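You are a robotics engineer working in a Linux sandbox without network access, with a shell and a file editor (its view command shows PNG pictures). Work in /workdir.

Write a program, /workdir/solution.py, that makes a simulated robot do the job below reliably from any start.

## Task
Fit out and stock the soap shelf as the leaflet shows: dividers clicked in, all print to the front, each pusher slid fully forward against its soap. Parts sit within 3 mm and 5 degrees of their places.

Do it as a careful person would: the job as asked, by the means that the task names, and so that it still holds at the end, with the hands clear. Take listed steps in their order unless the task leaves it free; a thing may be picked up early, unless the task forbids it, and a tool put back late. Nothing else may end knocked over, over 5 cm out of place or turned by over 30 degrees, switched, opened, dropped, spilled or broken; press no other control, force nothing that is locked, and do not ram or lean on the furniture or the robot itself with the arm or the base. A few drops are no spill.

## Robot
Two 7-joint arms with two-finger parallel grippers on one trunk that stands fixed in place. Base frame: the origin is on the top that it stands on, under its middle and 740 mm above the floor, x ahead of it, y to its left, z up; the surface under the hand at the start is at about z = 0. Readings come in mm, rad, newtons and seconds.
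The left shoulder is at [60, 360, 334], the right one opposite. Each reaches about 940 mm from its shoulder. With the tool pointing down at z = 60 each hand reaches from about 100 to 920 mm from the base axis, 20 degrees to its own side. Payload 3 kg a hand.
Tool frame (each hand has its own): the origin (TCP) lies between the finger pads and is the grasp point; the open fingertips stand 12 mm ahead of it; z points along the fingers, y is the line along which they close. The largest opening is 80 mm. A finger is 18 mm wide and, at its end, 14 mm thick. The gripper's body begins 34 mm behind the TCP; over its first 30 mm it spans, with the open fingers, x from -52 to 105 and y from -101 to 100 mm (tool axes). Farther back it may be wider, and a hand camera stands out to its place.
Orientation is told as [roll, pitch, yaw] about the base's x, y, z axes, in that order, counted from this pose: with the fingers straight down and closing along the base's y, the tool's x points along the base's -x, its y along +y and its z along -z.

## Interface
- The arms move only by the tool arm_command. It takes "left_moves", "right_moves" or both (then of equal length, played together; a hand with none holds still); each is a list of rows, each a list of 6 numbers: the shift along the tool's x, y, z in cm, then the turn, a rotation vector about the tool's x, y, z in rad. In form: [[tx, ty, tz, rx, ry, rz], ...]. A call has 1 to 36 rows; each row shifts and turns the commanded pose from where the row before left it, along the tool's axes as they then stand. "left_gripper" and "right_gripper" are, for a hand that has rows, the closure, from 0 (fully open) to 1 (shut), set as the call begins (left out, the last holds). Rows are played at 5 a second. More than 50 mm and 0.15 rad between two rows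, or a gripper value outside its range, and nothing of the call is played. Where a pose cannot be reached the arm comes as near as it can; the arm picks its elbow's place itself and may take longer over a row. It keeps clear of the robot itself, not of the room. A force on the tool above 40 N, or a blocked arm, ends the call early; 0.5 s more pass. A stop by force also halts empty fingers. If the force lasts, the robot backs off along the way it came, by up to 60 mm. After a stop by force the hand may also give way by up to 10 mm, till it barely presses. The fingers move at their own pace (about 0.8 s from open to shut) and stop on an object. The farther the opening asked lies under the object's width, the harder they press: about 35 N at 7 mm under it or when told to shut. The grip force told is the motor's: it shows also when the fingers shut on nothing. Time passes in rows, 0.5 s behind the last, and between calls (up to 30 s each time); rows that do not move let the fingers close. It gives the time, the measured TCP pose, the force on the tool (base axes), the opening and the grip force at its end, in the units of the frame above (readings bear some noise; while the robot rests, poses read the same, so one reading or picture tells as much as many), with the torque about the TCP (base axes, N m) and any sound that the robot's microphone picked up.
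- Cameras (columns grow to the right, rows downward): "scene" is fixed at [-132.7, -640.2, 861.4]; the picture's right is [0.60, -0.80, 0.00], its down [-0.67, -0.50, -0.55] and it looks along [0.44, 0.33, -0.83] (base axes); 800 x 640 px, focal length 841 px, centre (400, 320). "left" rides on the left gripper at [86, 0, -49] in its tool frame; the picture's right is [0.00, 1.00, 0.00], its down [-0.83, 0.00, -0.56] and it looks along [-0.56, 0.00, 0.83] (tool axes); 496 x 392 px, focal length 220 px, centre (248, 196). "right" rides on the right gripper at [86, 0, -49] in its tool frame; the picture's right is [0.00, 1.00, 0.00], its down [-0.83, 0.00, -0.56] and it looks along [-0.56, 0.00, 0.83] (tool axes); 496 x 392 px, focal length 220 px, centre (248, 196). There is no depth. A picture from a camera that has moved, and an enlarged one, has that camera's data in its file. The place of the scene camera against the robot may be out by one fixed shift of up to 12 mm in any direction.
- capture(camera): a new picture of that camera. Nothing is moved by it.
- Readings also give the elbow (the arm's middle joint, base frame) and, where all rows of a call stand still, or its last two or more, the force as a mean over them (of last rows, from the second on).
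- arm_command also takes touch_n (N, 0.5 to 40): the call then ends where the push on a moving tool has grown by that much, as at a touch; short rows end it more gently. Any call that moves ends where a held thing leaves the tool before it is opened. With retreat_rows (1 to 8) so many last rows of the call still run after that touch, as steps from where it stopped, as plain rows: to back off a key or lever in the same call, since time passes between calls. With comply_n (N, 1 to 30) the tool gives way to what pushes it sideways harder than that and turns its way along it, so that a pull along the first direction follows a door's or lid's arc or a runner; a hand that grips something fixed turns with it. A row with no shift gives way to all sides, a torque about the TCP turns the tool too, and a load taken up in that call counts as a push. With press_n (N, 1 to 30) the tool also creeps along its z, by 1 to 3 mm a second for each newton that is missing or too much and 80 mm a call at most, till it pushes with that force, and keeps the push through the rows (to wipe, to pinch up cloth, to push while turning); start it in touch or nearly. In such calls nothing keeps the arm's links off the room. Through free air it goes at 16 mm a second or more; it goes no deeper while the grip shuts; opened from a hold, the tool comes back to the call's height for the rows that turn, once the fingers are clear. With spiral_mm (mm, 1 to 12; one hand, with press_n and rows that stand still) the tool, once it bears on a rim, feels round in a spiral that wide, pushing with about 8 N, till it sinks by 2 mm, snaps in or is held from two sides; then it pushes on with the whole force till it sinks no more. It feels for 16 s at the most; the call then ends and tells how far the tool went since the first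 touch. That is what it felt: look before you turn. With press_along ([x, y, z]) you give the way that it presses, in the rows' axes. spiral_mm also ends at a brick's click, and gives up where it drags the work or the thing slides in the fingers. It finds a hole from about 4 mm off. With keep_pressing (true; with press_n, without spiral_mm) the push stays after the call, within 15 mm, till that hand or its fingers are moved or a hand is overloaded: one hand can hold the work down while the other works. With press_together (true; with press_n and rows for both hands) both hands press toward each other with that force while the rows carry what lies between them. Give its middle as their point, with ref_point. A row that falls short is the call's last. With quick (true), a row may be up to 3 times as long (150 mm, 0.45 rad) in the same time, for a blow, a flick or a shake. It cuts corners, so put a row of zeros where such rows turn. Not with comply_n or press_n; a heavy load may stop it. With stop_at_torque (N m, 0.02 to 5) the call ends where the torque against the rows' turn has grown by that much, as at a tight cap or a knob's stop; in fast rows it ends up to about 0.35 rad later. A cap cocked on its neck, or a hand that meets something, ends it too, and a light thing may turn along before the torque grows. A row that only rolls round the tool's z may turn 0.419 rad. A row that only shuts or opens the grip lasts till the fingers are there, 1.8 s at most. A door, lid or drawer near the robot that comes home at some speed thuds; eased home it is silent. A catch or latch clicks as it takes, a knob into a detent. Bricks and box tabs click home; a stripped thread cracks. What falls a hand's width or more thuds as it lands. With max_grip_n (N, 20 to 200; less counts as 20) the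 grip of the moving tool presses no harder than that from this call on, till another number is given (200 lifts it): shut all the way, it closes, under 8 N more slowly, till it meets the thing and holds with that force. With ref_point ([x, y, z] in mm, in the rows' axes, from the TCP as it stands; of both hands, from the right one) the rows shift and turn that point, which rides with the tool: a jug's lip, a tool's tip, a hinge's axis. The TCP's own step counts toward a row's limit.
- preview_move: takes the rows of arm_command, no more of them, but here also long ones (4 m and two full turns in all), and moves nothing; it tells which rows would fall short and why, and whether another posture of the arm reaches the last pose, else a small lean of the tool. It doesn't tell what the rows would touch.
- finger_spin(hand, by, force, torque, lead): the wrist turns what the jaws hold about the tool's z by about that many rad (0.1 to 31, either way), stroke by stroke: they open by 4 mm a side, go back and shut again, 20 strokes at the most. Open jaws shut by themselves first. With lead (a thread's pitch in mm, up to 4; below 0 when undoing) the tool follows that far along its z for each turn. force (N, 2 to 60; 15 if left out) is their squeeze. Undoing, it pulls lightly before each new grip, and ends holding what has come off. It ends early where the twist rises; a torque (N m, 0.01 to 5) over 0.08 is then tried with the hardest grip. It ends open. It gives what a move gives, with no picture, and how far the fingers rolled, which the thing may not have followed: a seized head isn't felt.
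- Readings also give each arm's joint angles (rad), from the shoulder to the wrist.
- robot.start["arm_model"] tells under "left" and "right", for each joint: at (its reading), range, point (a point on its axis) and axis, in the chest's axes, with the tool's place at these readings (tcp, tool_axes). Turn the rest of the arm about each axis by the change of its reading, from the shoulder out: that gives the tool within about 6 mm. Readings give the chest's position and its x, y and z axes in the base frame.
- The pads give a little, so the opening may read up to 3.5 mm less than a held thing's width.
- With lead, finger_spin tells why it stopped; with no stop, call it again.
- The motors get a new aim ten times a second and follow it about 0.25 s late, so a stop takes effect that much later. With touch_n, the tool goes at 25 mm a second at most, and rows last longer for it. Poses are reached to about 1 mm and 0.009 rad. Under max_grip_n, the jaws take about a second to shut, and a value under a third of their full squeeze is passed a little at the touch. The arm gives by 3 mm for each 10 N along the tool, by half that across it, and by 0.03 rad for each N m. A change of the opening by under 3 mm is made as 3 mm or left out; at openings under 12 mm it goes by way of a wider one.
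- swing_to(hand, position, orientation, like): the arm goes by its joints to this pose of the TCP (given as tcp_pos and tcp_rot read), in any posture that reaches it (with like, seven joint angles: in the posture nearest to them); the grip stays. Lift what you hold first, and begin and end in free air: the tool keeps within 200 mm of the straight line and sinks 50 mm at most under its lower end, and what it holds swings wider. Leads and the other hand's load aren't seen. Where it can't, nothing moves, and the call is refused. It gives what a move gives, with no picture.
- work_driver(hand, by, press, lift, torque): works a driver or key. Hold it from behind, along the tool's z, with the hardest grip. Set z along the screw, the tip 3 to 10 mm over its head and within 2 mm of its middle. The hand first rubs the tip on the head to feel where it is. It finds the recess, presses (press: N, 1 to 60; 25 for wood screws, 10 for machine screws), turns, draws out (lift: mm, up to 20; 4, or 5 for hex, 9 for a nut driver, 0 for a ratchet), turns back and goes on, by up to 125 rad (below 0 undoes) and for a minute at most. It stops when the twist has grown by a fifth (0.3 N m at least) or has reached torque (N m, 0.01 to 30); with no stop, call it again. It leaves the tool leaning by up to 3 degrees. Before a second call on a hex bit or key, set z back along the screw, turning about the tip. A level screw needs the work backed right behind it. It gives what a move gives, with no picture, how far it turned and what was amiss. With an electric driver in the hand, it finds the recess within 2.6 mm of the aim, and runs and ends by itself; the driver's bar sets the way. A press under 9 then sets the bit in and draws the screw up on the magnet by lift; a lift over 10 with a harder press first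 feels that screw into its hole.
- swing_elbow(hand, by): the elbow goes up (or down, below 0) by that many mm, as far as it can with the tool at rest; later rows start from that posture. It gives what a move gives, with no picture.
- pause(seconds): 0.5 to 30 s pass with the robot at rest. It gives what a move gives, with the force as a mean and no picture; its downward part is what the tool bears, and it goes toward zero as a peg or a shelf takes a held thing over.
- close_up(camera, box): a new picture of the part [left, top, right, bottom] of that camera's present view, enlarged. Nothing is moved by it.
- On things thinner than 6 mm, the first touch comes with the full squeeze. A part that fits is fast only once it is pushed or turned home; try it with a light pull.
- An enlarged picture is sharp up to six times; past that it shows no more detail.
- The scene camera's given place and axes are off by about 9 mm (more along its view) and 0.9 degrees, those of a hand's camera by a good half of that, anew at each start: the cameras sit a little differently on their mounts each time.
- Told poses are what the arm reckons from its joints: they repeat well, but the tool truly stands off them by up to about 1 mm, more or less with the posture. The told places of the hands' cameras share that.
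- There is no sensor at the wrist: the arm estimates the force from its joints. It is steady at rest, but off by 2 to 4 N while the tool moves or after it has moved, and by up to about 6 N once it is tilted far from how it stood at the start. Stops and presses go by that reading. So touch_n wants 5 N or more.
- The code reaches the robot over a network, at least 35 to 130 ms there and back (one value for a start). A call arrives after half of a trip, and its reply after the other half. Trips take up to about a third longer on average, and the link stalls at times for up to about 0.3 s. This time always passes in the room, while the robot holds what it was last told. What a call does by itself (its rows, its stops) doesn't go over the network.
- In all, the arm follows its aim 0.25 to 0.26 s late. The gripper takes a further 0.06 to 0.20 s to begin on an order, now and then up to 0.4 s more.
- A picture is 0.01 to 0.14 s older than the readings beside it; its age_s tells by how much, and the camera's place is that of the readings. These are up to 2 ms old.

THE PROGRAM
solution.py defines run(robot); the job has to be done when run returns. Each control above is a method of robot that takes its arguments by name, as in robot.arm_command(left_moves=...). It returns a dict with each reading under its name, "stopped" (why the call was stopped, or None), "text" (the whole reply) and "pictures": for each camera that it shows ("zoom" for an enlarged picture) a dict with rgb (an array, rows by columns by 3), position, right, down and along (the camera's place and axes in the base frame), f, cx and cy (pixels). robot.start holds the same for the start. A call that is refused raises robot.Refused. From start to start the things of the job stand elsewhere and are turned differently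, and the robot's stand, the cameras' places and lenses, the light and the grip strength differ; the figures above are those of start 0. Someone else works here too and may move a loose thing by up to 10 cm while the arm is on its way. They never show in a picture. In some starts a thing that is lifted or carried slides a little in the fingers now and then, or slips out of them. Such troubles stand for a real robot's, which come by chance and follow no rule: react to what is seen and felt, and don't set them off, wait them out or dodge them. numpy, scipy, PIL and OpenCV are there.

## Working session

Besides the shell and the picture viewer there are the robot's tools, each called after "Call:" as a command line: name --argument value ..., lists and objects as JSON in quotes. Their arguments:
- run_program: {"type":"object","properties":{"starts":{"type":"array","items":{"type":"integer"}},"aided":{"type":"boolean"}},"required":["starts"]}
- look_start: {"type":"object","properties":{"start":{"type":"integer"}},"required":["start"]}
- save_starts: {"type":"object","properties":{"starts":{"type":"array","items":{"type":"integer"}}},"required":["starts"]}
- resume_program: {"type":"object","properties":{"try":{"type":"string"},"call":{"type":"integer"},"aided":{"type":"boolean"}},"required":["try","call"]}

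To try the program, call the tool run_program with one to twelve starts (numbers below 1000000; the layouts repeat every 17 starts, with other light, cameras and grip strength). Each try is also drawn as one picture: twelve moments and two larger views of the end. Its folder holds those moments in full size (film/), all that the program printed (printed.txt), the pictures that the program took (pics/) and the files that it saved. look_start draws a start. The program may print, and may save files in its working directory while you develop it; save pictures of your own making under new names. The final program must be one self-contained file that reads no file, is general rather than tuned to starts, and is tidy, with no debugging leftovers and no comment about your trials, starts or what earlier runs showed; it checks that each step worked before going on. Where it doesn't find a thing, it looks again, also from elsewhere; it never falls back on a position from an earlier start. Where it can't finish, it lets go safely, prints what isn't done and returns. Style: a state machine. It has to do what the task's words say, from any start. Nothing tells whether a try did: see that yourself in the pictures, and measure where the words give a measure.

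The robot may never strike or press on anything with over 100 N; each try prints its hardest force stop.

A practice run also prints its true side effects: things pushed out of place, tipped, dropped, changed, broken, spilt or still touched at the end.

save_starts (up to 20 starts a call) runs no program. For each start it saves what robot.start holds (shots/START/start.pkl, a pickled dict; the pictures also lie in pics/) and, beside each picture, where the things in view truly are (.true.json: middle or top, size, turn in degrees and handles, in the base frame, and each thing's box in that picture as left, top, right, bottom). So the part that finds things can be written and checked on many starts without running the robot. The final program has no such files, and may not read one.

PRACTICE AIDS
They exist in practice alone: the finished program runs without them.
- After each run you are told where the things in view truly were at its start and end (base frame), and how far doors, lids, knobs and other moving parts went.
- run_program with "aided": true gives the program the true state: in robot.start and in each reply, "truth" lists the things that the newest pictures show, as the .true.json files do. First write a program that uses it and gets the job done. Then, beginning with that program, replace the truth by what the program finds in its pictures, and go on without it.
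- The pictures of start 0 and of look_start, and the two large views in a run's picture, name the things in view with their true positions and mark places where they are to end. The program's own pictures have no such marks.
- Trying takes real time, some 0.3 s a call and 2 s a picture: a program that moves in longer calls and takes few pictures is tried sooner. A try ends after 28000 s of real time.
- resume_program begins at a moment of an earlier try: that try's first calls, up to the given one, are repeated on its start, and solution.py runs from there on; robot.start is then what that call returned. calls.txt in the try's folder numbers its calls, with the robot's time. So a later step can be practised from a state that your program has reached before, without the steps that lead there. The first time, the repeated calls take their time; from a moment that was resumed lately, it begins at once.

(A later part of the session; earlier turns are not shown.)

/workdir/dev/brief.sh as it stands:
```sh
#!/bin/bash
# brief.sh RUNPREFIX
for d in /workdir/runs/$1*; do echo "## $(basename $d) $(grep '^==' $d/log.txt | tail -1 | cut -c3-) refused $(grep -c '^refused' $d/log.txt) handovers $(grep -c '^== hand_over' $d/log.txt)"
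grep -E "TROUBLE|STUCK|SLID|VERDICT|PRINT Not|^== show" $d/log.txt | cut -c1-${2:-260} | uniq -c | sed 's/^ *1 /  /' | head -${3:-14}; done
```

Call:
run_program --starts '[311,313,314,315,316,327,329,344,346,323,325,335]' --aided true

```text
start 311: the program ran to its end; ended at 1635 s after 1033 calls; force stops 0; side effects: none; picture: runs/054_start311/film.png
truly, at the start (base frame, mm): front stop middle [333.0, -230.0, 27.0], turned -91.0 degrees; rose soap ticket middle [253.0, -229.0, 21.0], turned -91.0 degrees; rose soap box middle [454.0, 627.0, 44.0], turned 131.0 degrees; rose soap box middle [243.0, 320.0, 44.0], turned 17.0 degrees; front stop middle [373.0, -230.0, 27.0], turned -91.0 degrees; lemon soap ticket middle [293.0, -230.0, 21.0], turned -91.0 degrees; lemon soap box middle [404.0, 426.0, 44.0], turned 150.0 degrees; lemon soap box middle [294.0, 432.0, 44.0], turned -122.0 degrees; front stop middle [413.0, -231.0, 27.0], turned -91.0 degrees; ocean soap ticket middle [213.0, -229.0, 21.0], turned -91.0 degrees; ocean soap box middle [216.0, 405.0, 44.0], turned -9.0 degrees; ocean soap box middle [319.0, 545.0, 44.0], turned 104.0 degrees; offer sign middle [551.0, 408.0, 82.0], turned -83.0 degrees; divider middle [351.0, -19.0, 30.0], turned -83.0 degrees; divider middle [355.0, -55.0, 30.0], turned -83.0 degrees; divider middle [359.0, -91.0, 30.0], turned -83.0 degrees
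truly, at the end (base frame, mm): front stop middle [273.0, 150.0, 35.0], turned -90.0 degrees; rose soap ticket middle [233.0, 216.0, 29.0], turned -90.0 degrees; rose soap box middle [326.0, 216.0, 60.0], turned -90.0 degrees; rose soap box middle [294.0, 216.0, 60.0], turned -90.0 degrees; front stop middle [273.0, 216.0, 35.0], turned -90.0 degrees; lemon soap ticket middle [233.0, 150.0, 29.0], turned -90.0 degrees; lemon soap box middle [294.0, 151.0, 60.0], turned -90.0 degrees; lemon soap box middle [326.0, 151.0, 60.0], turned -90.0 degrees; front stop middle [273.0, 84.0, 35.0], turned -90.0 degrees; ocean soap ticket middle [233.0, 83.0, 29.0], turned -90.0 degrees; ocean soap box middle [326.0, 84.0, 60.0], turned -90.0 degrees; ocean soap box middle [294.0, 83.0, 60.0], turned -90.0 degrees; offer sign middle [435.0, 150.0, 90.0], turned -90.0 degrees; divider middle [350.0, 51.0, 38.0], turned -90.0 degrees; divider middle [350.0, 117.0, 38.0], turned -90.0 degrees; divider middle [350.0, 183.0, 38.0], turned -90.0 degrees
The shelf is fitted out and stocked.

start 313: the program ran to its end; ended at 1461 s after 929 calls; force stops 0; side effects: none; picture: runs/054_start313/film.png
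truly, at the start (base frame, mm): front stop middle [278.0, -553.0, 27.0], turned -97.0 degrees; rose soap ticket middle [199.0, -543.0, 21.0], turned -97.0 degrees; rose soap box middle [144.0, 23.0, 44.0], turned 22.0 degrees; rose soap box middle [200.0, 261.0, 44.0], turned -11.0 degrees; front stop middle [318.0, -558.0, 27.0], turned -97.0 degrees; lemon soap ticket middle [239.0, -548.0, 21.0], turned -97.0 degrees; lemon soap box middle [470.0, 63.0, 44.0], turned -62.0 degrees; lemon soap box middle [308.0, 49.0, 44.0], turned 32.0 degrees; front stop middle [358.0, -563.0, 27.0], turned -97.0 degrees; ocean soap ticket middle [159.0, -538.0, 21.0], turned -97.0 degrees; ocean soap box middle [159.0, 126.0, 44.0], turned -42.0 degrees; offer sign middle [385.0, 199.0, 82.0], turned -102.0 degrees; divider middle [368.0, -336.0, 30.0], turned -86.0 degrees; divider middle [370.0, -372.0, 30.0], turned -86.0 degrees; divider middle [372.0, -408.0, 30.0], turned -86.0 degrees; divider middle [374.0, -444.0, 30.0], turned -86.0 degrees
truly, at the end (base frame, mm): front stop middle [271.0, -216.0, 35.0], turned -90.0 degrees; rose soap ticket middle [234.0, -85.0, 29.0], turned -90.0 degrees; rose soap box middle [325.0, -84.0, 60.0], turned -90.0 degrees; rose soap box middle [293.0, -84.0, 60.0], turned -90.0 degrees; front stop middle [272.0, -84.0, 35.0], turned -90.0 degrees; lemon soap ticket middle [233.0, -150.0, 29.0], turned -90.0 degrees; lemon soap box middle [293.0, -150.0, 60.0], turned -90.0 degrees; lemon soap box middle [325.0, -151.0, 60.0], turned -90.0 degrees; front stop middle [272.0, -150.0, 35.0], turned -90.0 degrees; ocean soap ticket middle [234.0, -216.0, 29.0], turned -90.0 degrees; ocean soap box middle [294.0, -217.0, 60.0],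 turned -90.0 degrees; ocean soap box middle [326.0, -216.0, 60.0], turned -90.0 degrees; offer sign middle [433.0, -150.0, 90.0], turned -90.0 degrees; divider middle [350.0, -249.0, 38.0], turned -90.0 degrees; divider middle [350.0, -183.0, 38.0], turned -90.0 degrees; divider middle [349.0, -117.0, 38.0], turned -90.0 degrees
The shelf is fitted out and stocked.

start 314: the program ran to its end; ended at 1629 s after 1053 calls; force stops 0; side effects: none; picture: runs/054_start314/film.png
truly, at the start (base frame, mm): front stop middle [379.0, -422.0, 27.0], turned -89.0 degrees; rose soap ticket middle [299.0, -424.0, 21.0], turned -89.0 degrees; rose soap box middle [338.0, 453.0, 44.0], turned -42.0 degrees; rose soap box middle [498.0, -61.0, 44.0], turned 86.0 degrees; front stop middle [419.0, -421.0, 27.0], turned -89.0 degrees; lemon soap ticket middle [339.0, -423.0, 21.0], turned -89.0 degrees; lemon soap box middle [236.0, 368.0, 44.0], turned 43.0 degrees; lemon soap box middle [156.0, 145.0, 44.0], turned 4.0 degrees; front stop middle [459.0, -420.0, 27.0], turned -89.0 degrees; ocean soap ticket middle [259.0, -425.0, 21.0], turned -89.0 degrees; ocean soap box middle [240.0, 240.0, 44.0], turned 87.0 degrees; ocean soap box middle [321.0, 227.0, 44.0], turned 144.0 degrees; offer sign middle [467.0, 196.0, 82.0], turned -119.0 degrees; divider middle [323.0, -215.0, 30.0], turned -81.0 degrees; divider middle [329.0, -250.0, 30.0], turned -81.0 degrees; divider middle [334.0, -286.0, 30.0], turned -81.0 degrees
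truly, at the end (base frame, mm): front stop middle [273.0, 16.0, 35.0], turned -90.0 degrees; rose soap ticket middle [234.0, 16.0, 29.0], turned -90.0 degrees; rose soap box middle [325.0, 16.0, 60.0], turned -90.0 degrees; rose soap box middle [293.0, 17.0, 60.0], turned -90.0 degrees; front stop middle [273.0, -50.0, 35.0], turned -90.0 degrees; lemon soap ticket middle [234.0, -50.0, 29.0], turned -90.0 degrees; lemon soap box middle [325.0, -50.0, 60.0], turned -90.0 degrees; lemon soap box middle [293.0, -51.0, 60.0], turned -90.0 degrees; front stop middle [271.0, -116.0, 35.0], turned -90.0 degrees; ocean soap ticket middle [234.0, -116.0, 29.0], turned -90.0 degrees; ocean soap box middle [326.0, -114.0, 60.0], turned -90.0 degrees; ocean soap box middle [294.0, -115.0, 60.0], turned -90.0 degrees; offer sign middle [434.0, -50.0, 90.0], turned -90.0 degrees; divider middle [350.0, -149.0, 38.0], turned -90.0 degrees; divider middle [349.0, -83.0, 38.0], turned -90.0 degrees; divider middle [349.0, -17.0, 38.0], turned -90.0 degrees
The shelf is fitted out and stocked.

start 315: the program ran to its end; ended at 1839 s after 1151 calls; force stops 0; side effects: none; picture: runs/054_start315/film.png
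truly, at the start (base frame, mm): front stop middle [280.0, -240.0, 27.0], turned -80.0 degrees; rose soap ticket middle [202.0, -254.0, 21.0], turned -80.0 degrees; rose soap box middle [308.0, 506.0, 44.0], turned 52.0 degrees; rose soap box middle [421.0, 637.0, 44.0], turned 46.0 degrees; front stop middle [320.0, -234.0, 27.0], turned -80.0 degrees; lemon soap ticket middle [241.0, -247.0, 21.0], turned -80.0 degrees; lemon soap box middle [234.0, 353.0, 44.0], turned 85.0 degrees; lemon soap box middle [353.0, 316.0, 44.0], turned -43.0 degrees; front stop middle [359.0, -227.0, 27.0], turned -80.0 degrees; ocean soap ticket middle [162.0, -260.0, 21.0], turned -80.0 degrees; ocean soap box middle [601.0, 336.0, 44.0], turned -172.0 degrees; ocean soap box middle [306.0, 419.0, 44.0], turned -126.0 degrees; offer sign middle [449.0, 394.0, 82.0], turned -82.0 degrees; divider middle [352.0, -17.0, 30.0], turned -96.0 degrees; divider middle [348.0, -53.0, 30.0], turned -96.0 degrees; divider middle [345.0, -89.0, 30.0], turned -96.0 degrees
truly, at the end (base frame, mm): front stop middle [273.0, 84.0, 35.0], turned -90.0 degrees; rose soap ticket middle [234.0, 216.0, 29.0], turned -90.0 degrees; rose soap box middle [326.0, 216.0, 60.0], turned -90.0 degrees; rose soap box middle [294.0, 213.0, 60.0], turned -90.0 degrees; front stop middle [272.0, 150.0, 35.0], turned -89.0 degrees; lemon soap ticket middle [234.0, 150.0, 29.0], turned -90.0 degrees; lemon soap box middle [326.0, 151.0, 60.0], turned -90.0 degrees; lemon soap box middle [294.0, 150.0, 60.0], turned -90.0 degrees; front stop middle [273.0, 216.0, 35.0], turned -90.0 degrees; ocean soap ticket middle [234.0, 84.0, 29.0], turned -90.0 degrees; ocean soap box middle [326.0, 83.0, 60.0], turned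 -90.0 degrees; ocean soap box middle [294.0, 85.0, 60.0], turned -90.0 degrees; offer sign middle [433.0, 150.0, 90.0], turned -90.0 degrees; divider middle [350.0, 51.0, 38.0], turned -90.0 degrees; divider middle [350.0, 117.0, 38.0], turned -90.0 degrees; divider middle [350.0, 183.0, 38.0], turned -90.0 degrees
The shelf is fitted out and stocked.

start 316: the program ran to its end; ended at 1362 s after 922 calls; force stops 0; side effects: none; picture: runs/054_start316/film.png
truly, at the start (base frame, mm): front stop middle [337.0, -363.0, 27.0], turned -85.0 degrees; rose soap ticket middle [257.0, -370.0, 21.0], turned -85.0 degrees; rose soap box middle [215.0, 258.0, 44.0], turned 117.0 degrees; rose soap box middle [213.0, 384.0, 44.0], turned -98.0 degrees; front stop middle [377.0, -359.0, 27.0], turned -85.0 degrees; lemon soap ticket middle [297.0, -366.0, 21.0], turned -85.0 degrees; lemon soap box middle [485.0, -23.0, 44.0], turned 64.0 degrees; lemon soap box middle [286.0, 362.0, 44.0], turned 121.0 degrees; front stop middle [417.0, -356.0, 27.0], turned -85.0 degrees; ocean soap ticket middle [217.0, -373.0, 21.0], turned -85.0 degrees; ocean soap box middle [298.0, 233.0, 44.0], turned 28.0 degrees; ocean soap box middle [517.0, 426.0, 44.0], turned -26.0 degrees; offer sign middle [425.0, 375.0, 82.0], turned -99.0 degrees; divider middle [229.0, -129.0, 30.0], turned -89.0 degrees; divider middle [230.0, -165.0, 30.0], turned -89.0 degrees; divider middle [231.0, -201.0, 30.0], turned -89.0 degrees
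truly, at the end (base frame, mm): front stop middle [273.0, 116.0, 35.0], turned -90.0 degrees; rose soap ticket middle [233.0, 115.0, 29.0], turned -90.0 degrees; rose soap box middle [294.0, 115.0, 60.0], turned -90.0 degrees; rose soap box middle [326.0, 116.0, 60.0], turned -90.0 degrees; front stop middle [271.0, 50.0, 35.0], turned -90.0 degrees; lemon soap ticket middle [233.0, 49.0, 29.0], turned -90.0 degrees; lemon soap box middle [326.0, 50.0, 60.0], turned -90.0 degrees; lemon soap box middle [294.0, 51.0, 60.0], turned -90.0 degrees; front stop middle [273.0, -16.0, 35.0], turned -90.0 degrees; ocean soap ticket middle [235.0, -16.0, 29.0], turned -90.0 degrees; ocean soap box middle [326.0, -15.0, 60.0], turned -90.0 degrees; ocean soap box middle [294.0, -16.0, 60.0], turned -90.0 degrees; offer sign middle [433.0, 50.0, 90.0], turned -89.0 degrees; divider middle [350.0, -49.0, 38.0], turned -90.0 degrees; divider middle [350.0, 17.0, 38.0], turned -90.0 degrees; divider middle [350.0, 83.0, 38.0], turned -90.0 degrees
The shelf is fitted out and stocked.

start 327: the program ran to its end; ended at 1515 s after 923 calls; force stops 1, the hardest at 40 N; side effects: none; picture: runs/054_start327/film.png
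truly, at the start (base frame, mm): front stop middle [273.0, -568.0, 27.0], turned -94.0 degrees; rose soap ticket middle [193.0, -563.0, 21.0], turned -94.0 degrees; rose soap box middle [448.0, -151.0, 44.0], turned 131.0 degrees; front stop middle [313.0, -571.0, 27.0], turned -94.0 degrees; lemon soap ticket middle [233.0, -566.0, 21.0], turned -94.0 degrees; front stop middle [353.0, -574.0, 27.0], turned -94.0 degrees; ocean soap ticket middle [153.0, -560.0, 21.0], turned -94.0 degrees; ocean soap box middle [410.0, 244.0, 44.0], turned 101.0 degrees; offer sign middle [423.0, 81.0, 82.0], turned -97.0 degrees; divider middle [343.0, -366.0, 30.0], turned -99.0 degrees; divider middle [338.0, -401.0, 30.0], turned -99.0 degrees; divider middle [332.0, -437.0, 30.0], turned -99.0 degrees; divider middle [327.0, -472.0, 30.0], turned -99.0 degrees; leaflet middle [600.0, -186.0, 133.0], turned -93.0 degrees; left pusher middle [357.0, -134.0, 44.0], slid to -0.0 (shut 0.0, open 118.0); ticket holder middle [253.0, -567.0, 8.0], turned -94.0 degrees
truly, at the end (base frame, mm): front stop middle [223.0, -200.0, 35.0], turned -90.0 degrees; rose soap ticket middle [185.0, -134.0, 29.0], turned -90.0 degrees; rose soap box middle [276.0, -135.0, 60.0], turned -90.0 degrees; rose soap box middle [244.0, -135.0, 60.0], turned -90.0 degrees; front stop middle [222.0, -265.0, 35.0], turned -90.0 degrees; lemon soap ticket middle [184.0, -201.0, 29.0], turned -90.0 degrees; lemon soap box middle [244.0, -201.0, 60.0], turned -90.0 degrees; lemon soap box middle [276.0, -199.0, 60.0], turned -90.0 degrees; front stop middle [223.0, -134.0, 35.0], turned -90.0 degrees; ocean soap ticket middle [184.0, -267.0, 29.0], turned -90.0 degrees; ocean soap box middle [276.0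, -267.0, 60.0], turned -90.0 degrees; ocean soap box middle [244.0, -267.0, 60.0], turned -90.0 degrees; offer sign middle [383.0, -200.0, 90.0], turned -90.0 degrees; divider middle [300.0, -233.0, 38.0], turned -90.0 degrees; divider middle [300.0, -299.0, 38.0], turned -90.0 degrees; divider middle [300.0, -101.0, 38.0], turned -90.0 degrees
truly, parts that move: left pusher slides from 0 (shut) to 118 (open) mm: -0 at the start, -0 to -0 on the way, 0 at the end; middle pusher slides from 0 (shut) to 118 (open) mm: -0 at the start, -0 to -0 on the way, 0 at the end; right pusher slides from 0 (shut) to 118 (open) mm: 0 at the start, 0 to 0 on the way, 0 at the end
The shelf is fitted out and stocked.

start 329: the program ran to its end; ended at 2053 s after 1293 calls; force stops 0; side effects: none; picture: runs/054_start329/film.png
truly, at the start (base frame, mm): front stop middle [258.0, -587.0, 27.0], turned -77.0 degrees; rose soap ticket middle [180.0, -604.0, 21.0], turned -77.0 degrees; rose soap box middle [319.0, 261.0, 44.0], turned -134.0 degrees; rose soap box middle [207.0, -23.0, 44.0], turned -14.0 degrees; front stop middle [297.0, -578.0, 27.0], turned -77.0 degrees; lemon soap ticket middle [219.0, -595.0, 21.0], turned -77.0 degrees; lemon soap box middle [252.0, 128.0, 44.0], turned 11.0 degrees; lemon soap box middle [484.0, -8.0, 44.0], turned -103.0 degrees; front stop middle [336.0, -569.0, 27.0], turned -77.0 degrees; ocean soap ticket middle [141.0, -613.0, 21.0], turned -77.0 degrees; offer sign middle [376.0, 111.0, 82.0], turned -85.0 degrees; divider middle [309.0, -376.0, 30.0], turned -91.0 degrees; divider middle [309.0, -412.0, 30.0], turned -91.0 degrees; divider middle [309.0, -448.0, 30.0], turned -91.0 degrees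; divider middle [308.0, -484.0, 30.0], turned -91.0 degrees; leaflet middle [562.0, -333.0, 133.0], turned -92.0 degrees
truly, at the end (base frame, mm): front stop middle [224.0, -266.0, 35.0], turned -90.0 degrees; rose soap ticket middle [184.0, -134.0, 29.0], turned -90.0 degrees; rose soap box middle [276.0, -134.0, 60.0], turned -90.0 degrees; rose soap box middle [244.0, -135.0, 60.0], turned -90.0 degrees; front stop middle [223.0, -201.0, 35.0], turned -90.0 degrees; lemon soap ticket middle [185.0, -201.0, 29.0], turned -90.0 degrees; lemon soap box middle [276.0, -201.0, 60.0], turned -90.0 degrees; lemon soap box middle [244.0, -200.0, 60.0], turned -90.0 degrees; front stop middle [222.0, -135.0, 35.0], turned -90.0 degrees; ocean soap ticket middle [184.0, -266.0, 29.0], turned -90.0 degrees; ocean soap box middle [276.0, -266.0, 60.0], turned -90.0 degrees; ocean soap box middle [244.0, -267.0, 60.0], turned -90.0 degrees; offer sign middle [384.0, -201.0, 90.0], turned -90.0 degrees; divider middle [300.0, -101.0, 38.0], turned -90.0 degrees; divider middle [301.0, -299.0, 38.0], turned -90.0 degrees; divider middle [300.0, -233.0, 38.0], turned -90.0 degrees
truly, parts that move: middle pusher slides from 0 (shut) to 118 (open) mm: 0 at the start, 0 to 0 on the way, 0 at the end; left pusher slides from 0 (shut) to 118 (open) mm: 0 at the start, 0 to 0 on the way, 0 at the end; right pusher slides from 0 (shut) to 118 (open) mm: 0 at the start, 0 to 0 on the way, 0 at the end
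The shelf is fitted out and stocked.

start 344: the program ran to its end; ended at 1706 s after 1073 calls; force stops 0; side effects: none; picture: runs/054_start344/film.png
truly, at the start (base frame, mm): front stop middle [273.0, -568.0, 27.0], turned -94.0 degrees; rose soap ticket middle [193.0, -563.0, 21.0], turned -94.0 degrees; rose soap box middle [94.0, -22.0, 44.0], turned -69.0 degrees; rose soap box middle [448.0, -151.0, 44.0], turned 131.0 degrees; front stop middle [313.0, -571.0, 27.0], turned -94.0 degrees; lemon soap ticket middle [233.0, -566.0, 21.0], turned -94.0 degrees; lemon soap box middle [174.0, 104.0, 44.0], turned -87.0 degrees; front stop middle [353.0, -574.0, 27.0], turned -94.0 degrees; ocean soap ticket middle [153.0, -560.0, 21.0], turned -94.0 degrees; ocean soap box middle [197.0, 178.0, 44.0], turned -162.0 degrees; ocean soap box middle [410.0, 244.0, 44.0], turned 101.0 degrees; offer sign middle [423.0, 81.0, 82.0], turned -97.0 degrees; divider middle [343.0, -366.0, 30.0], turned -99.0 degrees; divider middle [338.0, -401.0, 30.0], turned -99.0 degrees; divider middle [332.0, -437.0, 30.0], turned -99.0 degrees; divider middle [327.0, -472.0, 30.0], turned -99.0 degrees
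truly, at the end (base frame, mm): front stop middle [223.0, -199.0, 35.0], turned -91.0 degrees; rose soap ticket middle [185.0, -133.0, 29.0], turned -90.0 degrees; rose soap box middle [276.0, -133.0, 60.0], turned -90.0 degrees; rose soap box middle [244.0, -134.0, 60.0], turned -90.0 degrees; front stop middle [222.0, -265.0, 35.0], turned -90.0 degrees; lemon soap ticket middle [184.0, -200.0, 29.0], turned -90.0 degrees; lemon soap box middle [244.0, -199.0, 60.0], turned -90.0 degrees; lemon soap box middle [276.0, -200.0, 60.0], turned -90.0 degrees; front stop middle [222.0, -134.0, 35.0], turned -90.0 degrees; ocean soap ticket middle [184.0, -265.0, 29.0], turned -90.0 degrees; ocean soap box middle [276.0, -266.0, 60.0], turned -90.0 degrees; ocean soap box middle [244.0, -266.0, 60.0], turned -90.0 degrees; offer sign middle [384.0, -199.0, 90.0], turned -90.0 degrees; divider middle [300.0, -101.0, 38.0], turned -90.0 degrees; divider middle [300.0, -299.0, 38.0], turned -90.0 degrees; divider middle [300.0, -233.0, 38.0], turned -90.0 degrees
The shelf is fitted out and stocked.

start 346: the program ran to its end; ended at 1957 s after 1221 calls; force stops 0; side effects: none; picture: runs/054_start346/film.png
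truly, at the start (base frame, mm): front stop middle [258.0, -587.0, 27.0], turned -77.0 degrees; rose soap ticket middle [180.0, -604.0, 21.0], turned -77.0 degrees; front stop middle [297.0, -578.0, 27.0], turned -77.0 degrees; lemon soap ticket middle [219.0, -595.0, 21.0], turned -77.0 degrees; lemon soap box middle [484.0, -8.0, 44.0], turned -103.0 degrees; front stop middle [336.0, -569.0, 27.0], turned -77.0 degrees; ocean soap ticket middle [141.0, -613.0, 21.0], turned -77.0 degrees; ocean soap box middle [92.0, 29.0, 44.0], turned -53.0 degrees; ocean soap box middle [80.0, 129.0, 44.0], turned -92.0 degrees; offer sign middle [376.0, 111.0, 82.0], turned -85.0 degrees; divider middle [309.0, -376.0, 30.0], turned -91.0 degrees; divider middle [309.0, -412.0, 30.0], turned -91.0 degrees; divider middle [309.0, -448.0, 30.0], turned -91.0 degrees; divider middle [308.0, -484.0, 30.0], turned -91.0 degrees; leaflet middle [562.0, -333.0, 133.0], turned -92.0 degrees; divider holder middle [309.0, -430.0, 6.0], turned -91.0 degrees
truly, at the end (base frame, mm): front stop middle [224.0, -266.0, 35.0], turned -90.0 degrees; rose soap ticket middle [184.0, -135.0, 29.0], turned -90.0 degrees; rose soap box middle [276.0, -135.0, 60.0], turned -90.0 degrees; rose soap box middle [244.0, -134.0, 60.0], turned -90.0 degrees; front stop middle [223.0, -201.0, 35.0], turned -90.0 degrees; lemon soap ticket middle [183.0, -201.0, 29.0], turned -90.0 degrees; lemon soap box middle [276.0, -200.0, 60.0], turned -90.0 degrees; lemon soap box middle [244.0, -200.0, 60.0], turned -90.0 degrees; front stop middle [223.0, -135.0, 35.0], turned -90.0 degrees; ocean soap ticket middle [185.0, -268.0, 29.0], turned -90.0 degrees; ocean soap box middle [276.0, -266.0, 60.0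], turned -90.0 degrees; ocean soap box middle [244.0, -268.0, 60.0], turned -90.0 degrees; offer sign middle [384.0, -200.0, 90.0], turned -90.0 degrees; divider middle [300.0, -101.0, 38.0], turned -90.0 degrees; divider middle [301.0, -299.0, 38.0], turned -90.0 degrees; divider middle [300.0, -167.0, 38.0], turned -90.0 degrees
truly, parts that move: left pusher slides from 0 (shut) to 118 (open) mm: -0 at the start, -0 to 58 on the way, 58 at the end; middle pusher slides from 0 (shut) to 118 (open) mm: 0 at the start, 0 to 58 on the way, 58 at the end; right pusher slides from 0 (shut) to 118 (open) mm: 0 at the start, 0 to 58 on the way, 58 at the end
solution.py:2804: RuntimeWarning: invalid value encountered in arccos
  s.log('   TRUE', part.name, 'd', d.round(1), 'tilt', t['tilt'], 'believed %.1f' % np.degrees(np.arccos(min(1, part.pose[2, 2]))), 'OFF' if np.linalg.norm(d) > 2.5 else '')
The shelf is fitted out and stocked.

start 323: the program ran to its end; ended at 1784 s after 1117 calls; force stops 0; side effects: none; picture: runs/054_start323/film.png
truly, at the start (base frame, mm): front stop middle [377.0, -555.0, 27.0], turned -102.0 degrees; rose soap ticket middle [299.0, -538.0, 21.0], turned -102.0 degrees; rose soap box middle [108.0, 199.0, 44.0], turned -106.0 degrees; rose soap box middle [516.0, -218.0, 44.0], turned -89.0 degrees; front stop middle [416.0, -564.0, 27.0], turned -102.0 degrees; lemon soap ticket middle [338.0, -547.0, 21.0], turned -102.0 degrees; lemon soap box middle [490.0, 290.0, 44.0], turned -176.0 degrees; lemon soap box middle [328.0, 23.0, 44.0], turned 43.0 degrees; front stop middle [456.0, -573.0, 27.0], turned -102.0 degrees; ocean soap ticket middle [260.0, -530.0, 21.0], turned -102.0 degrees; ocean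 soap box middle [315.0, 109.0, 44.0], turned -62.0 degrees; ocean soap box middle [560.0, 169.0, 44.0], turned 121.0 degrees; offer sign middle [425.0, 129.0, 82.0], turned -86.0 degrees; divider middle [371.0, -327.0, 30.0], turned -89.0 degrees; divider middle [371.0, -363.0, 30.0], turned -89.0 degrees; divider middle [372.0, -399.0, 30.0], turned -89.0 degrees
truly, at the end (base frame, mm): front stop middle [377.0, -555.0, 27.0], turned -102.0 degrees; rose soap ticket middle [299.0, -538.0, 21.0], turned -102.0 degrees; rose soap box middle [516.0, -218.0, 44.0], turned -89.0 degrees; front stop middle [416.0, -564.0, 27.0], turned -102.0 degrees; lemon soap ticket middle [338.0, -547.0, 21.0], turned -102.0 degrees; lemon soap box middle [328.0, 23.0, 44.0], turned 43.0 degrees; front stop middle [456.0, -573.0, 27.0], turned -102.0 degrees; ocean soap ticket middle [260.0, -530.0, 21.0], turned -102.0 degrees; ocean soap box middle [560.0, 169.0, 44.0], turned 121.0 degrees; divider middle [371.0, -305.0, 14.0], turned 90.0 degrees; divider middle [350.0, -183.0, 38.0], turned -90.0 degrees; divider middle [350.0, -117.0, 38.0], turned -90.0 degrees; divider middle [349.0, -51.0, 38.0], turned -90.0 degrees; ticket holder middle [358.0, -551.0, 8.0], turned -102.0 degrees
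Not done: divider, front stop, front stop, front stop, first rose soap, first lemon soap, first ocean soap, second rose soap, second lemon soap, second ocean soap, rose pusher, lemon pusher, ocean pusher, rose ticket, ocean ticket, lemon ticket, sign

start 325: the program ran to its end; ended at 2912 s after 1790 calls; force stops 0; side effects: none; picture: runs/054_start325/film.png
truly, at the start (base frame, mm): front stop middle [344.0, -533.0, 27.0], turned -83.0 degrees; rose soap ticket middle [265.0, -542.0, 21.0], turned -83.0 degrees; rose soap box middle [271.0, 154.0, 44.0], turned 141.0 degrees; rose soap box middle [92.0, 58.0, 44.0], turned 6.0 degrees; front stop middle [384.0, -528.0, 27.0], turned -83.0 degrees; lemon soap ticket middle [304.0, -538.0, 21.0], turned -83.0 degrees; lemon soap box middle [551.0, 92.0, 44.0], turned -23.0 degrees; lemon soap box middle [159.0, 181.0, 44.0], turned -73.0 degrees; front stop middle [423.0, -523.0, 27.0], turned -83.0 degrees; ocean soap ticket middle [225.0, -547.0, 21.0], turned -83.0 degrees; offer sign middle [435.0, 105.0, 82.0], turned -101.0 degrees; divider middle [310.0, -310.0, 30.0], turned -94.0 degrees; divider middle [308.0, -345.0, 30.0], turned -94.0 degrees; divider middle [305.0, -381.0, 30.0], turned -94.0 degrees; divider middle [302.0, -417.0, 30.0], turned -94.0 degrees; leaflet middle [597.0, -196.0, 133.0], turned -85.0 degrees
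truly, at the end (base frame, mm): front stop middle [262.0, -88.0, 35.0], turned -88.0 degrees; rose soap ticket middle [223.0, -88.0, 29.0], turned -88.0 degrees; rose soap box middle [283.0, -87.0, 60.0], turned -88.0 degrees; rose soap box middle [315.0, -86.0, 60.0], turned -88.0 degrees; front stop middle [266.0, -219.0, 35.0], turned -88.0 degrees; lemon soap ticket middle [225.0, -155.0, 29.0], turned -88.0 degrees; lemon soap box middle [285.0, -154.0, 60.0], turned -88.0 degrees; lemon soap box middle [317.0, -152.0, 60.0], turned -88.0 degrees; front stop middle [263.0, -153.0, 35.0], turned -88.0 degrees; ocean soap ticket middle [227.0, -221.0, 29.0], turned -88.0 degrees; ocean soap box middle [287.0, -216.0, 60.0], turned -88.0 degrees; ocean soap box middle [319.0, -216.0, 60.0], turned -88.0 degrees; offer sign middle [425.0, -149.0, 90.0], turned -88.0 degrees; divider middle [344.0, -250.0, 38.0], turned -88.0 degrees; divider middle [342.0, -184.0, 38.0], turned -88.0 degrees; divider middle [338.0, -52.0, 38.0], turned -88.0 degrees
truly, parts that move: left pusher slides from 0 (shut) to 118 (open) mm: -0 at the start, -0 to -0 on the way, 0 at the end; right pusher slides from 0 (shut) to 118 (open) mm: 0 at the start, 0 to 0 on the way, 0 at the end; middle pusher slides from 0 (shut) to 118 (open) mm: 0 at the start, 0 to 0 on the way, 0 at the end
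The shelf is fitted out and stocked.

start 335: the program ran to its end; ended at 1525 s after 997 calls; force stops 0; side effects: none; picture: runs/054_start335/film.png
truly, at the start (base frame, mm): front stop middle [320.0, -568.0, 27.0], turned -103.0 degrees; rose soap ticket middle [242.0, -550.0, 21.0], turned -103.0 degrees; rose soap box middle [567.0, 177.0, 44.0], turned 30.0 degrees; rose soap box middle [279.0, 89.0, 44.0], turned 62.0 degrees; front stop middle [359.0, -577.0, 27.0], turned -103.0 degrees; lemon soap ticket middle [281.0, -559.0, 21.0], turned -103.0 degrees; lemon soap box middle [113.0, 177.0, 44.0], turned -11.0 degrees; lemon soap box middle [482.0, 75.0, 44.0], turned 3.0 degrees; front stop middle [398.0, -586.0, 27.0], turned -103.0 degrees; ocean soap ticket middle [203.0, -541.0, 21.0], turned -103.0 degrees; ocean soap box middle [291.0, 342.0, 44.0], turned -10.0 degrees; ocean soap box middle [197.0, 8.0, 44.0], turned -18.0 degrees; offer sign middle [428.0, 172.0, 82.0], turned -91.0 degrees; divider middle [292.0, -318.0, 30.0], turned -102.0 degrees; divider middle [284.0, -353.0, 30.0], turned -102.0 degrees; divider middle [276.0, -388.0, 30.0], turned -102.0 degrees
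truly, at the end (base frame, mm): front stop middle [273.0, -83.0, 35.0], turned -90.0 degrees; rose soap ticket middle [234.0, -84.0, 29.0], turned -90.0 degrees; rose soap box middle [326.0, -83.0, 60.0], turned -90.0 degrees; rose soap box middle [294.0, -85.0, 60.0], turned -90.0 degrees; front stop middle [273.0, -215.0, 35.0], turned -90.0 degrees; lemon soap ticket middle [234.0, -150.0, 29.0], turned -90.0 degrees; lemon soap box middle [326.0, -150.0, 60.0], turned -90.0 degrees; lemon soap box middle [294.0, -150.0, 60.0], turned -90.0 degrees; front stop middle [273.0, -149.0, 35.0], turned -89.0 degrees; ocean soap ticket middle [233.0, -215.0, 29.0], turned -90.0 degrees; ocean soap box middle [294.0, -217.0, 60.0], turned -90.0 degrees; ocean soap box middle [326.0, -215.0, 60.0], turned -90.0 degrees; offer sign middle [434.0, -150.0, 90.0], turned -90.0 degrees; divider middle [350.0, -183.0, 38.0], turned -90.0 degrees; divider middle [349.0, -51.0, 38.0], turned -90.0 degrees; divider middle [350.0, -117.0, 38.0], turned -90.0 degrees
The shelf is fitted out and stocked.
```

```bash
cd /workdir; dev/brief.sh 054 240 12
```

```text
## 054_start311  report  call 1031 t=1634 real=1147 refused 3 handovers 0
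  TROUBLE the rose ticket has slipped out of the right hand
  VERDICT ['divider ?']
## 054_start313  report  call 927 t=1460 real=1031 refused 0 handovers 0
  VERDICT ['divider ?', 'front stop [-0.9  0.4  0. ] tilt 4 yaw -0']
## 054_start314  report  call 1051 t=1628 real=1111 refused 4 handovers 0
  TROUBLE the sign is not where it was
  VERDICT ['divider ?', 'front stop [-1.9 -0.9  0. ] tilt 4 yaw -0']
## 054_start315  report  call 1149 t=1839 real=1357 refused 2 handovers 6
     SLID
  TROUBLE the lemon soap has slipped out of the right hand
      2 TROUBLE the ocean soap has slipped out of the left hand
  == show  call 611 t=947 real=735
  TROUBLE the left hand did not get where it should
     SLID
  VERDICT ['divider ?', 'first rose soap [ 0.2 -2.6  0. ] tilt 0 yaw -0']
## 054_start316  report  call 920 t=1362 real=950 refused 2 handovers 4
     SLID
  VERDICT ['divider ?', 'front stop [-1.9  0.2  0. ] tilt 5 yaw -1']
## 054_start323  report  call 1115 t=1784 real=1008 refused 0 handovers 1
  TROUBLE the divider has slipped out of the left hand
     29 TROUBLE the divider is not where it was
  PRINT Not done: divider, front stop, front stop, front stop, first rose soap, first lemon soap, first ocean soap, second rose soap, second lemon soap, second ocean soap, rose pusher, lemon pusher, ocean pusher, rose ticket, ocean ticket, le
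  VERDICT ['divider ?', 'divider ?', 'front stop ?', 'front stop ?', 'front stop ?', 'first rose soap ?', 'first lemon soap ?', 'first ocean soap ?', 'second rose soap ?', 'second lemon soap ?', 'second ocean soap ?', 'rose ticket ?', 'ocean 
## 054_start325  report  call 1788 t=2912 real=1871 refused 29 handovers 3
  TROUBLE the divider did not go in
     SLID
  TROUBLE the divider does not sit in the hand as it did
  TROUBLE the divider has slipped out of the right hand
     SLID
      5 TROUBLE the front stop did not go all the way in
      3    SLID
  TROUBLE the lemon ticket has slipped out of the right hand
  TROUBLE the sign is not where it was
  VERDICT ['divider [-2.3  2.1  0. ] tilt 0 yaw 1', 'divider ?', 'front stop [-1.9  1.6  0. ] tilt 4 yaw 1', 'first ocean soap [-0.5  4.2  0. ] tilt 0 yaw 1', 'second rose soap [-1.9  1.6  0. ] tilt 0 yaw 1', 'second ocean soap [-0.5  3.5  0.
## 054_start327  report  call 921 t=1515 real=1179 refused 2 handovers 5
  VERDICT ['divider ?', 'front stop [-0.7  1.6  0. ] tilt 4 yaw -0']
## 054_start329  report  call 1291 t=2052 real=1525 refused 10 handovers 9
      3    SLID
  TROUBLE the ocean ticket did not go in
     SLID
  VERDICT ['divider ?', 'front stop [-0.8 -0.6  0. ] tilt 4 yaw 0']
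## 054_start335  report  call 995 t=1524 real=1142 refused 2 handovers 4
     SLID
  TROUBLE the sign did not go all the way in
  VERDICT ['divider ?']
## 054_start344  report  call 1071 t=1705 real=1274 refused 1 handovers 3
  TROUBLE the lemon pusher is not fully forward
     SLID
  TROUBLE the sign did not go all the way in
  VERDICT ['divider ?', 'front stop [-1.2 -0.3  0. ] tilt 4 yaw 0']
## 054_start346  report  call 1219 t=1957 real=1484 refused 2 handovers 7
  TROUBLE the ocean soap has slipped out of the left hand
  TROUBLE the ocean soap has slipped out of the right hand
  == show  call 650 t=1019 real=853
      2    SLID
  TROUBLE the ocean ticket has slipped out of the left hand
  VERDICT ['divider ?']
```

```bash
cd /workdir; awk '/TROUBLE the divider has slipped/{f=1} f' runs/054_start323/log.txt | grep -av "swing\|paint\|PRINT" | head -44 | cut -c1-190
```

```text
TROUBLE the divider has slipped out of the left hand
== recover  call 162 t=232 real=215
    glide l [ 372.1 -362.9   83.9] err [0. 0. 0.] [0. 0. 0.] F [0. 1. 0.] w 12.0 {'touch_n': 7} 
    glide l [ 372.1 -362.9  113.9] err [-0.7  0.3 -0.2] [0. 0. 0.] F [-0.  2. -1.] w 12.0  
    glide l [ 371.4 -362.6  138.4] err [ 0.5 -0.3 -0. ] [0. 0. 0.] F [-0.  3.  2.] w 12.0  
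== next_step  call 166 t=241 real=216
== search  call 166 t=241 real=216
   hunt [(0.57, 0.96), (0.57, 0.93), (0.57, 0.96), (0.57, 0.95), (0.57, 0.96), (0.57, 0.95), (0.57, 0.96), (0.57, 0.96), (-0.18, 0.4), (0.28, 0.43)]
   fit 017 hunt sup 0.96 n 1047 d [-1.01 -1.67  2.28] [ 85.8 -10.1  21.2]
   TRUE divider d [-0.4  0.1 -0.4] tilt 74 believed 72.7 
  found divider (array([ 372.6, -370.5,   13.5]), 0.6)
   fit 018 shelf sup 0.93 n 2169 d [ 0.94  0.6  -0.79] [ 0.  -0.   1.6]
   fit 019 rack sup 0.51 n 1176 d [  4.77 -11.39   0.01] [ 0.  -0.  71.3]
   candidates [(0.15, 0.08, array([ 105., -507.])), (0.15, 0.2, array([ 141., -513.])), (0.15, 0.08, array([  72., -500.]))]
  found rack None
   fit 020 holder sup 0.88 n 3205 d [0.6  0.86 0.35] [ 0.   0.  -4.7]
   fit 021 review rose soap sup 0.98 n 757 d [1.9  1.72 0.68] [  9.5  -0.9 -16.7]
   fit 022 review divider sup 0.54 n 1176 d [ 0.43 -3.97 -1.02] [40.2 16.8 -1.6]
   fit 023 review front stop sup 0.88 n 625 d [ 0.47 -0.24 -0.27] [ 15.9 -21.9 -14.4]
   fit 024 review front stop sup 0.92 n 443 d [ 0.25  0.07 -0.17] [ 2.8 10.3 -2.4]
   fit 025 review front stop sup 0.91 n 477 d [ 0.57  0.06 -0.01] [  1.  -10.7  10.7]
   fit 026 review ocean ticket sup 0.98 n 557 d [-0.04 -0.01 -0.34] [  0.2 -26.7   4.1]
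   fit 027 review rose ticket sup 0.85 n 556 d [-0.31 -0.12  0.28] [ 3.9 -1.5  5.8]
   fit 028 review lemon ticket sup 0.80 n 555 d [ 0.06 -0.39 -0.32] [ -1.8 -36.1   4.8]
   hunt [(0.5, 0.91), (0.5, 0.91), (0.51, 0.91), (0.51, 0.92), (0.51, 0.91), (0.51, 0.92), (0.51, 0.91), (0.5, 0.91), (0.5, 0.91), (0.03, 0.33)]
   fit 029 hunt sup 0.92 n 1045 d [-0.25 -4.43  0.73] [159.2   8.2  -9.3]
   TRUE divider d [-0.3  0.2 -0.4] tilt 74 believed 73.2 
  found divider (array([ 372.6, -370.6,   13.8]), 0.6)
== next_step  call 198 t=289 real=261
== choose  call 198 t=289 real=261
  plan divider [ 373. -371.] divider cost 14.2 [('right', 'y/Z o5 l24 a0', 0, 117), ('left', 'Z/Y o21 l-12 a25', 0, 113)]
== approach  call 198 t=289 real=286
   fit 030 resting divider sup 0.95 n 144 d [ 0.14  0.03 -0.2 ] [-2.2 -0.2  1.9]
== grasp  call 204 t=312 real=292
    glide r [ 377.5 -353.3   49.6] err [0.7 0.1 0.2] [1. 1. 1.] F [ 0. -3. -2.] w 66.2  
   fit 031 resting divider sup 0.77 n 79 d [0.68 0.07 0.07] [-1.   3.3 -3.3]
    glide r [ 378.1 -350.7   41.3] err [ 0.1 -0.3 -0.5] [ 2.  3. -4.] F [ 1. -1. -1.] w 66.2  
    glide r [ 378.  -347.1   29.4] err [-0.  -0.2  1.2] [-10.  -5.  -4.] F [ 0. -5.  1.] w 66.5 {'touch_n': 7} 
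   closed 50.2 [ 1.6 -1.8 -2.3] [-0.68  0.23  2.87  0.   -0.01 -0.  ]
    glide r [ 377.6 -355.1   57. ] err [ 0.6 -0.1 -0.1] [-0.  2.  2.] F [-0. -3. -2.] w 50.2  
    glide r [ 377.6 -357.8  143.2] err [-0.4  0.2 -0.6] [0. 0. 0.] F [-2. -2. -2.] w 50.2  
== hold  call 211 t=324 real=297
   TRUE divider d [-0.9 -1.4  0.7] tilt 65 believed 73.5 
   fit 032 held divider sup 0.70 n 171 d [ 0.19 -1.36  1.  ] [ 6.6  7.1 -2.2]
```

```bash
cd /workdir; grep -av "swing\|paint\|PRINT" runs/054_start325/log.txt | awk '/== carry/{n++} n>=1' | awk '/TROUBLE the divider did not go in/{exit} 1' | grep -an "^==\|fit\|TRUE\|touched\|seated" | tail -32 | cut -c1-150
```

```text
67:   fit 017 held divider sup 0.73 n 232 d [ 1.53  0.29 -0.07] [ 5.6 12.2  7.5]
72:   touched divider (0, -1.6) [-2.45  0.05 24.02] 15.0
76:   TRUE divider d [ -2.1   1.1 -22.5] tilt 3 believed 0.4 OFF
77:   fit 018 held divider sup 0.66 n 233 d [0.4  0.2  0.21] [ 0.8 13.5  4.1]
82:   touched divider (1.1, 0) [-1.66  0.58 23.94] 15.0
86:   TRUE divider d [ -2.7   0.2 -21.9] tilt 3 believed 0.2 OFF
87:   fit 019 held divider sup 0.60 n 232 d [ 0.68  0.52 -0.11] [ 3.6  7.3 -1.1]
88:   fit 020 wide divider sup 0.67 n 232 d [-27.45  -0.13  16.2 ] [  -1.4 -249.6   -5. ]
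93:   touched divider (-1.1, 0) [-2.86  0.77 23.64] 15.0
97:   TRUE divider d [ -2.5   0.5 -22.3] tilt 2 believed 0.2 OFF
98:   fit 021 held divider sup 0.68 n 232 d [1.81 0.38 0.44] [ 3.2 -7.2  2.7]
99:   fit 022 wide divider sup 0.74 n 232 d [-25.66  -0.08  16.67] [  -0.7 -241.8   -2.7]
104:   touched divider (2.2, 0) [-5.4   0.08 25.98] 15.0
108:   TRUE divider d [ -1.8   0.8 -22.7] tilt 1 believed 0.1 OFF
109:   fit 023 held divider sup 0.76 n 232 d [ 1.34 -0.15  0.66] [-2.5 -4.3 12.3]
114:   touched divider (-2.2, 0) [-4.24  0.18 23.66] 15.0
118:   TRUE divider d [ -0.6   0.6 -22.6] tilt 2 believed 0.1 OFF
119:   fit 024 held divider sup 0.67 n 232 d [2.06 0.17 0.43] [12.8  4.9  5.2]
124:   touched divider (0, 3.4) [-4.11  2.19 23.74] 15.0
128:   TRUE divider d [ -2.5   0.4 -22.2] tilt 2 believed 0.7 OFF
129:   fit 025 held divider sup 0.61 n 233 d [1.44 0.14 0.52] [ 4.9 11.7  7.4]
130:   fit 026 wide divider sup 0.67 n 233 d [-26.59  -0.1   13.92] [  -1.9 -276.6   -3.7]
135:   touched divider (0, -3.4) [-4.45 -1.6  23.26] 15.0
139:   TRUE divider d [ -1.4   1.4 -22. ] tilt 2 believed 0.2 OFF
140:   fit 027 held divider sup 0.62 n 233 d [1.32 0.3  0.01] [ 8.1  9.8 13.6]
145:   touched divider (3.4, 0) [-0.96 -0.82 23.14] 15.0
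149:   TRUE divider d [ -3.    0.7 -21.9] tilt 3 believed 0.1 OFF
150:   fit 028 held divider sup 0.67 n 232 d [ 0.34  0.32 -0.36] [0.7 5.8 3.9]
151:   fit 029 wide divider sup 0.82 n 232 d [  0.17   0.52 -10.06] [  6.6 143.    7. ]
156:   touched divider (-3.4, 0) [-2.74  0.28 23.03] 15.0
160:   TRUE divider d [ -3.8   0.6 -21.3] tilt 3 believed 0.3 OFF
161:   fit 030 held divider sup 0.72 n 232 d [0.34 0.71 0.33] [7.  7.4 0.1]
```

```bash
cd /workdir; awk '/plan rose soap.*first rose/{f=1} f' runs/054_start315/log.txt | grep -av "swing\|paint\|PRINT" | awk '/== next_step/{exit} 1' | grep -a "plan\|fit\|TRUE\|touched\|seated\|SLID\|==\|orient" | cut -c1-170 | tail -22; echo; awk '/plan ocean soap.*first ocean/{f=1} f' runs/054_start325/log.txt | grep -av "swing\|paint\|PRINT" | awk '/== next_step/{exit} 1' | grep -a "plan\|fit\|TRUE\|touched\|seated\|SLID\|shelf\|orient" | cut -c1-170 | tail -12
```

```text
  plan rose soap [422. 637.] first rose soap cost 3.7 [('left', 'Z/X o24 l24 a0', 0, 125), ('left', 'Z/X o24 l24 a0', 0, 109)]
== approach  call 459 t=716 real=552
   fit 076 resting rose soap sup 0.96 n 187 d [ 0.67 -0.35  0.2 ] [ 2.7 -1.2  0.8]
== grasp  call 465 t=729 real=556
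   fit 077 resting rose soap sup 0.96 n 187 d [ 0.   -0.32  0.6 ] [ 1.  -0.6  5.5]
== hold  call 472 t=740 real=562
   TRUE rose soap d [ 0.8  1.3 -0.3] tilt 0 believed 0.2 
   fit 078 held rose soap sup 0.84 n 172 d [-0.03 -0.01  1.5 ] [ 1.2 -8.2 -2.7]
== carry  call 473 t=740 real=562
== insert  call 477 t=746 real=566
   fit 079 shelf sup 0.98 n 322 d [-0.52 -1.07 -0.46] [-0.3 -0.4 -2.6]
   TRUE rose soap d [ 0.3  1.  -1.6] tilt 0 believed 0.1 
   fit 080 held rose soap sup 1.00 n 171 d [-0.06  0.48 -0.06] [-0.6  1.4  1.1]
   fit 081 shelf sup 0.94 n 543 d [-0.3  -0.22 -0.35] [-0.4 -0.1 -1.7]
   TRUE rose soap d [ 0.2  0.5 -1.2] tilt 0 believed 0.3 
   fit 082 held rose soap sup 0.93 n 171 d [-0.02  0.29  0.24] [0.5 2.9 2. ]
   touched rose soap (0, 0) [-0.06 -0.08  1.98] 48.0
   seated [-0.15 -0.43  1.89] stopped in row 3 (left hand): the force 
== release  call 487 t=758 real=576
   fit 083 review rose soap sup 0.85 n 166 d [-0.48 -0.25  0.85] [ 0.1 -3.   1.2]

   fit 125 held ocean soap sup 0.96 n 187 d [ 0.7  -1.48  0.72] [16.   4.1 -9.7]
   fit 126 shelf sup 0.87 n 475 d [ 2.23 -1.33 -0.69] [ -0.8   1.3 -20.8]
   TRUE ocean soap d [-0.5  3.6 -1.1] tilt 1 believed 0.1 OFF
   fit 127 held ocean soap sup 0.82 n 172 d [ 0.35 -0.44 -0.76] [6.9 3.8 4.6]
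   fit 128 wide ocean soap sup 0.98 n 172 d [0.09 0.19 0.06] [ 0.9  2.6 -1.8]
   SLID
   fit 129 shelf sup 0.93 n 559 d [ 1.16 -1.67  0.17] [ -1.   -1.  -14.2]
   TRUE ocean soap d [-0.4  4.1 -1.2] tilt 1 believed 0.1 OFF
   fit 130 held ocean soap sup 0.96 n 172 d [0.   0.36 0.31] [1.8 0.3 1.1]
   touched ocean soap (0, 0) [0.1  0.6  1.42] 48.0
   seated [0.24 0.56 1.22] 
   fit 131 review ocean soap sup 0.94 n 136 d [1.27 2.74 2.16] [22.6 -6.  -3.5]
```

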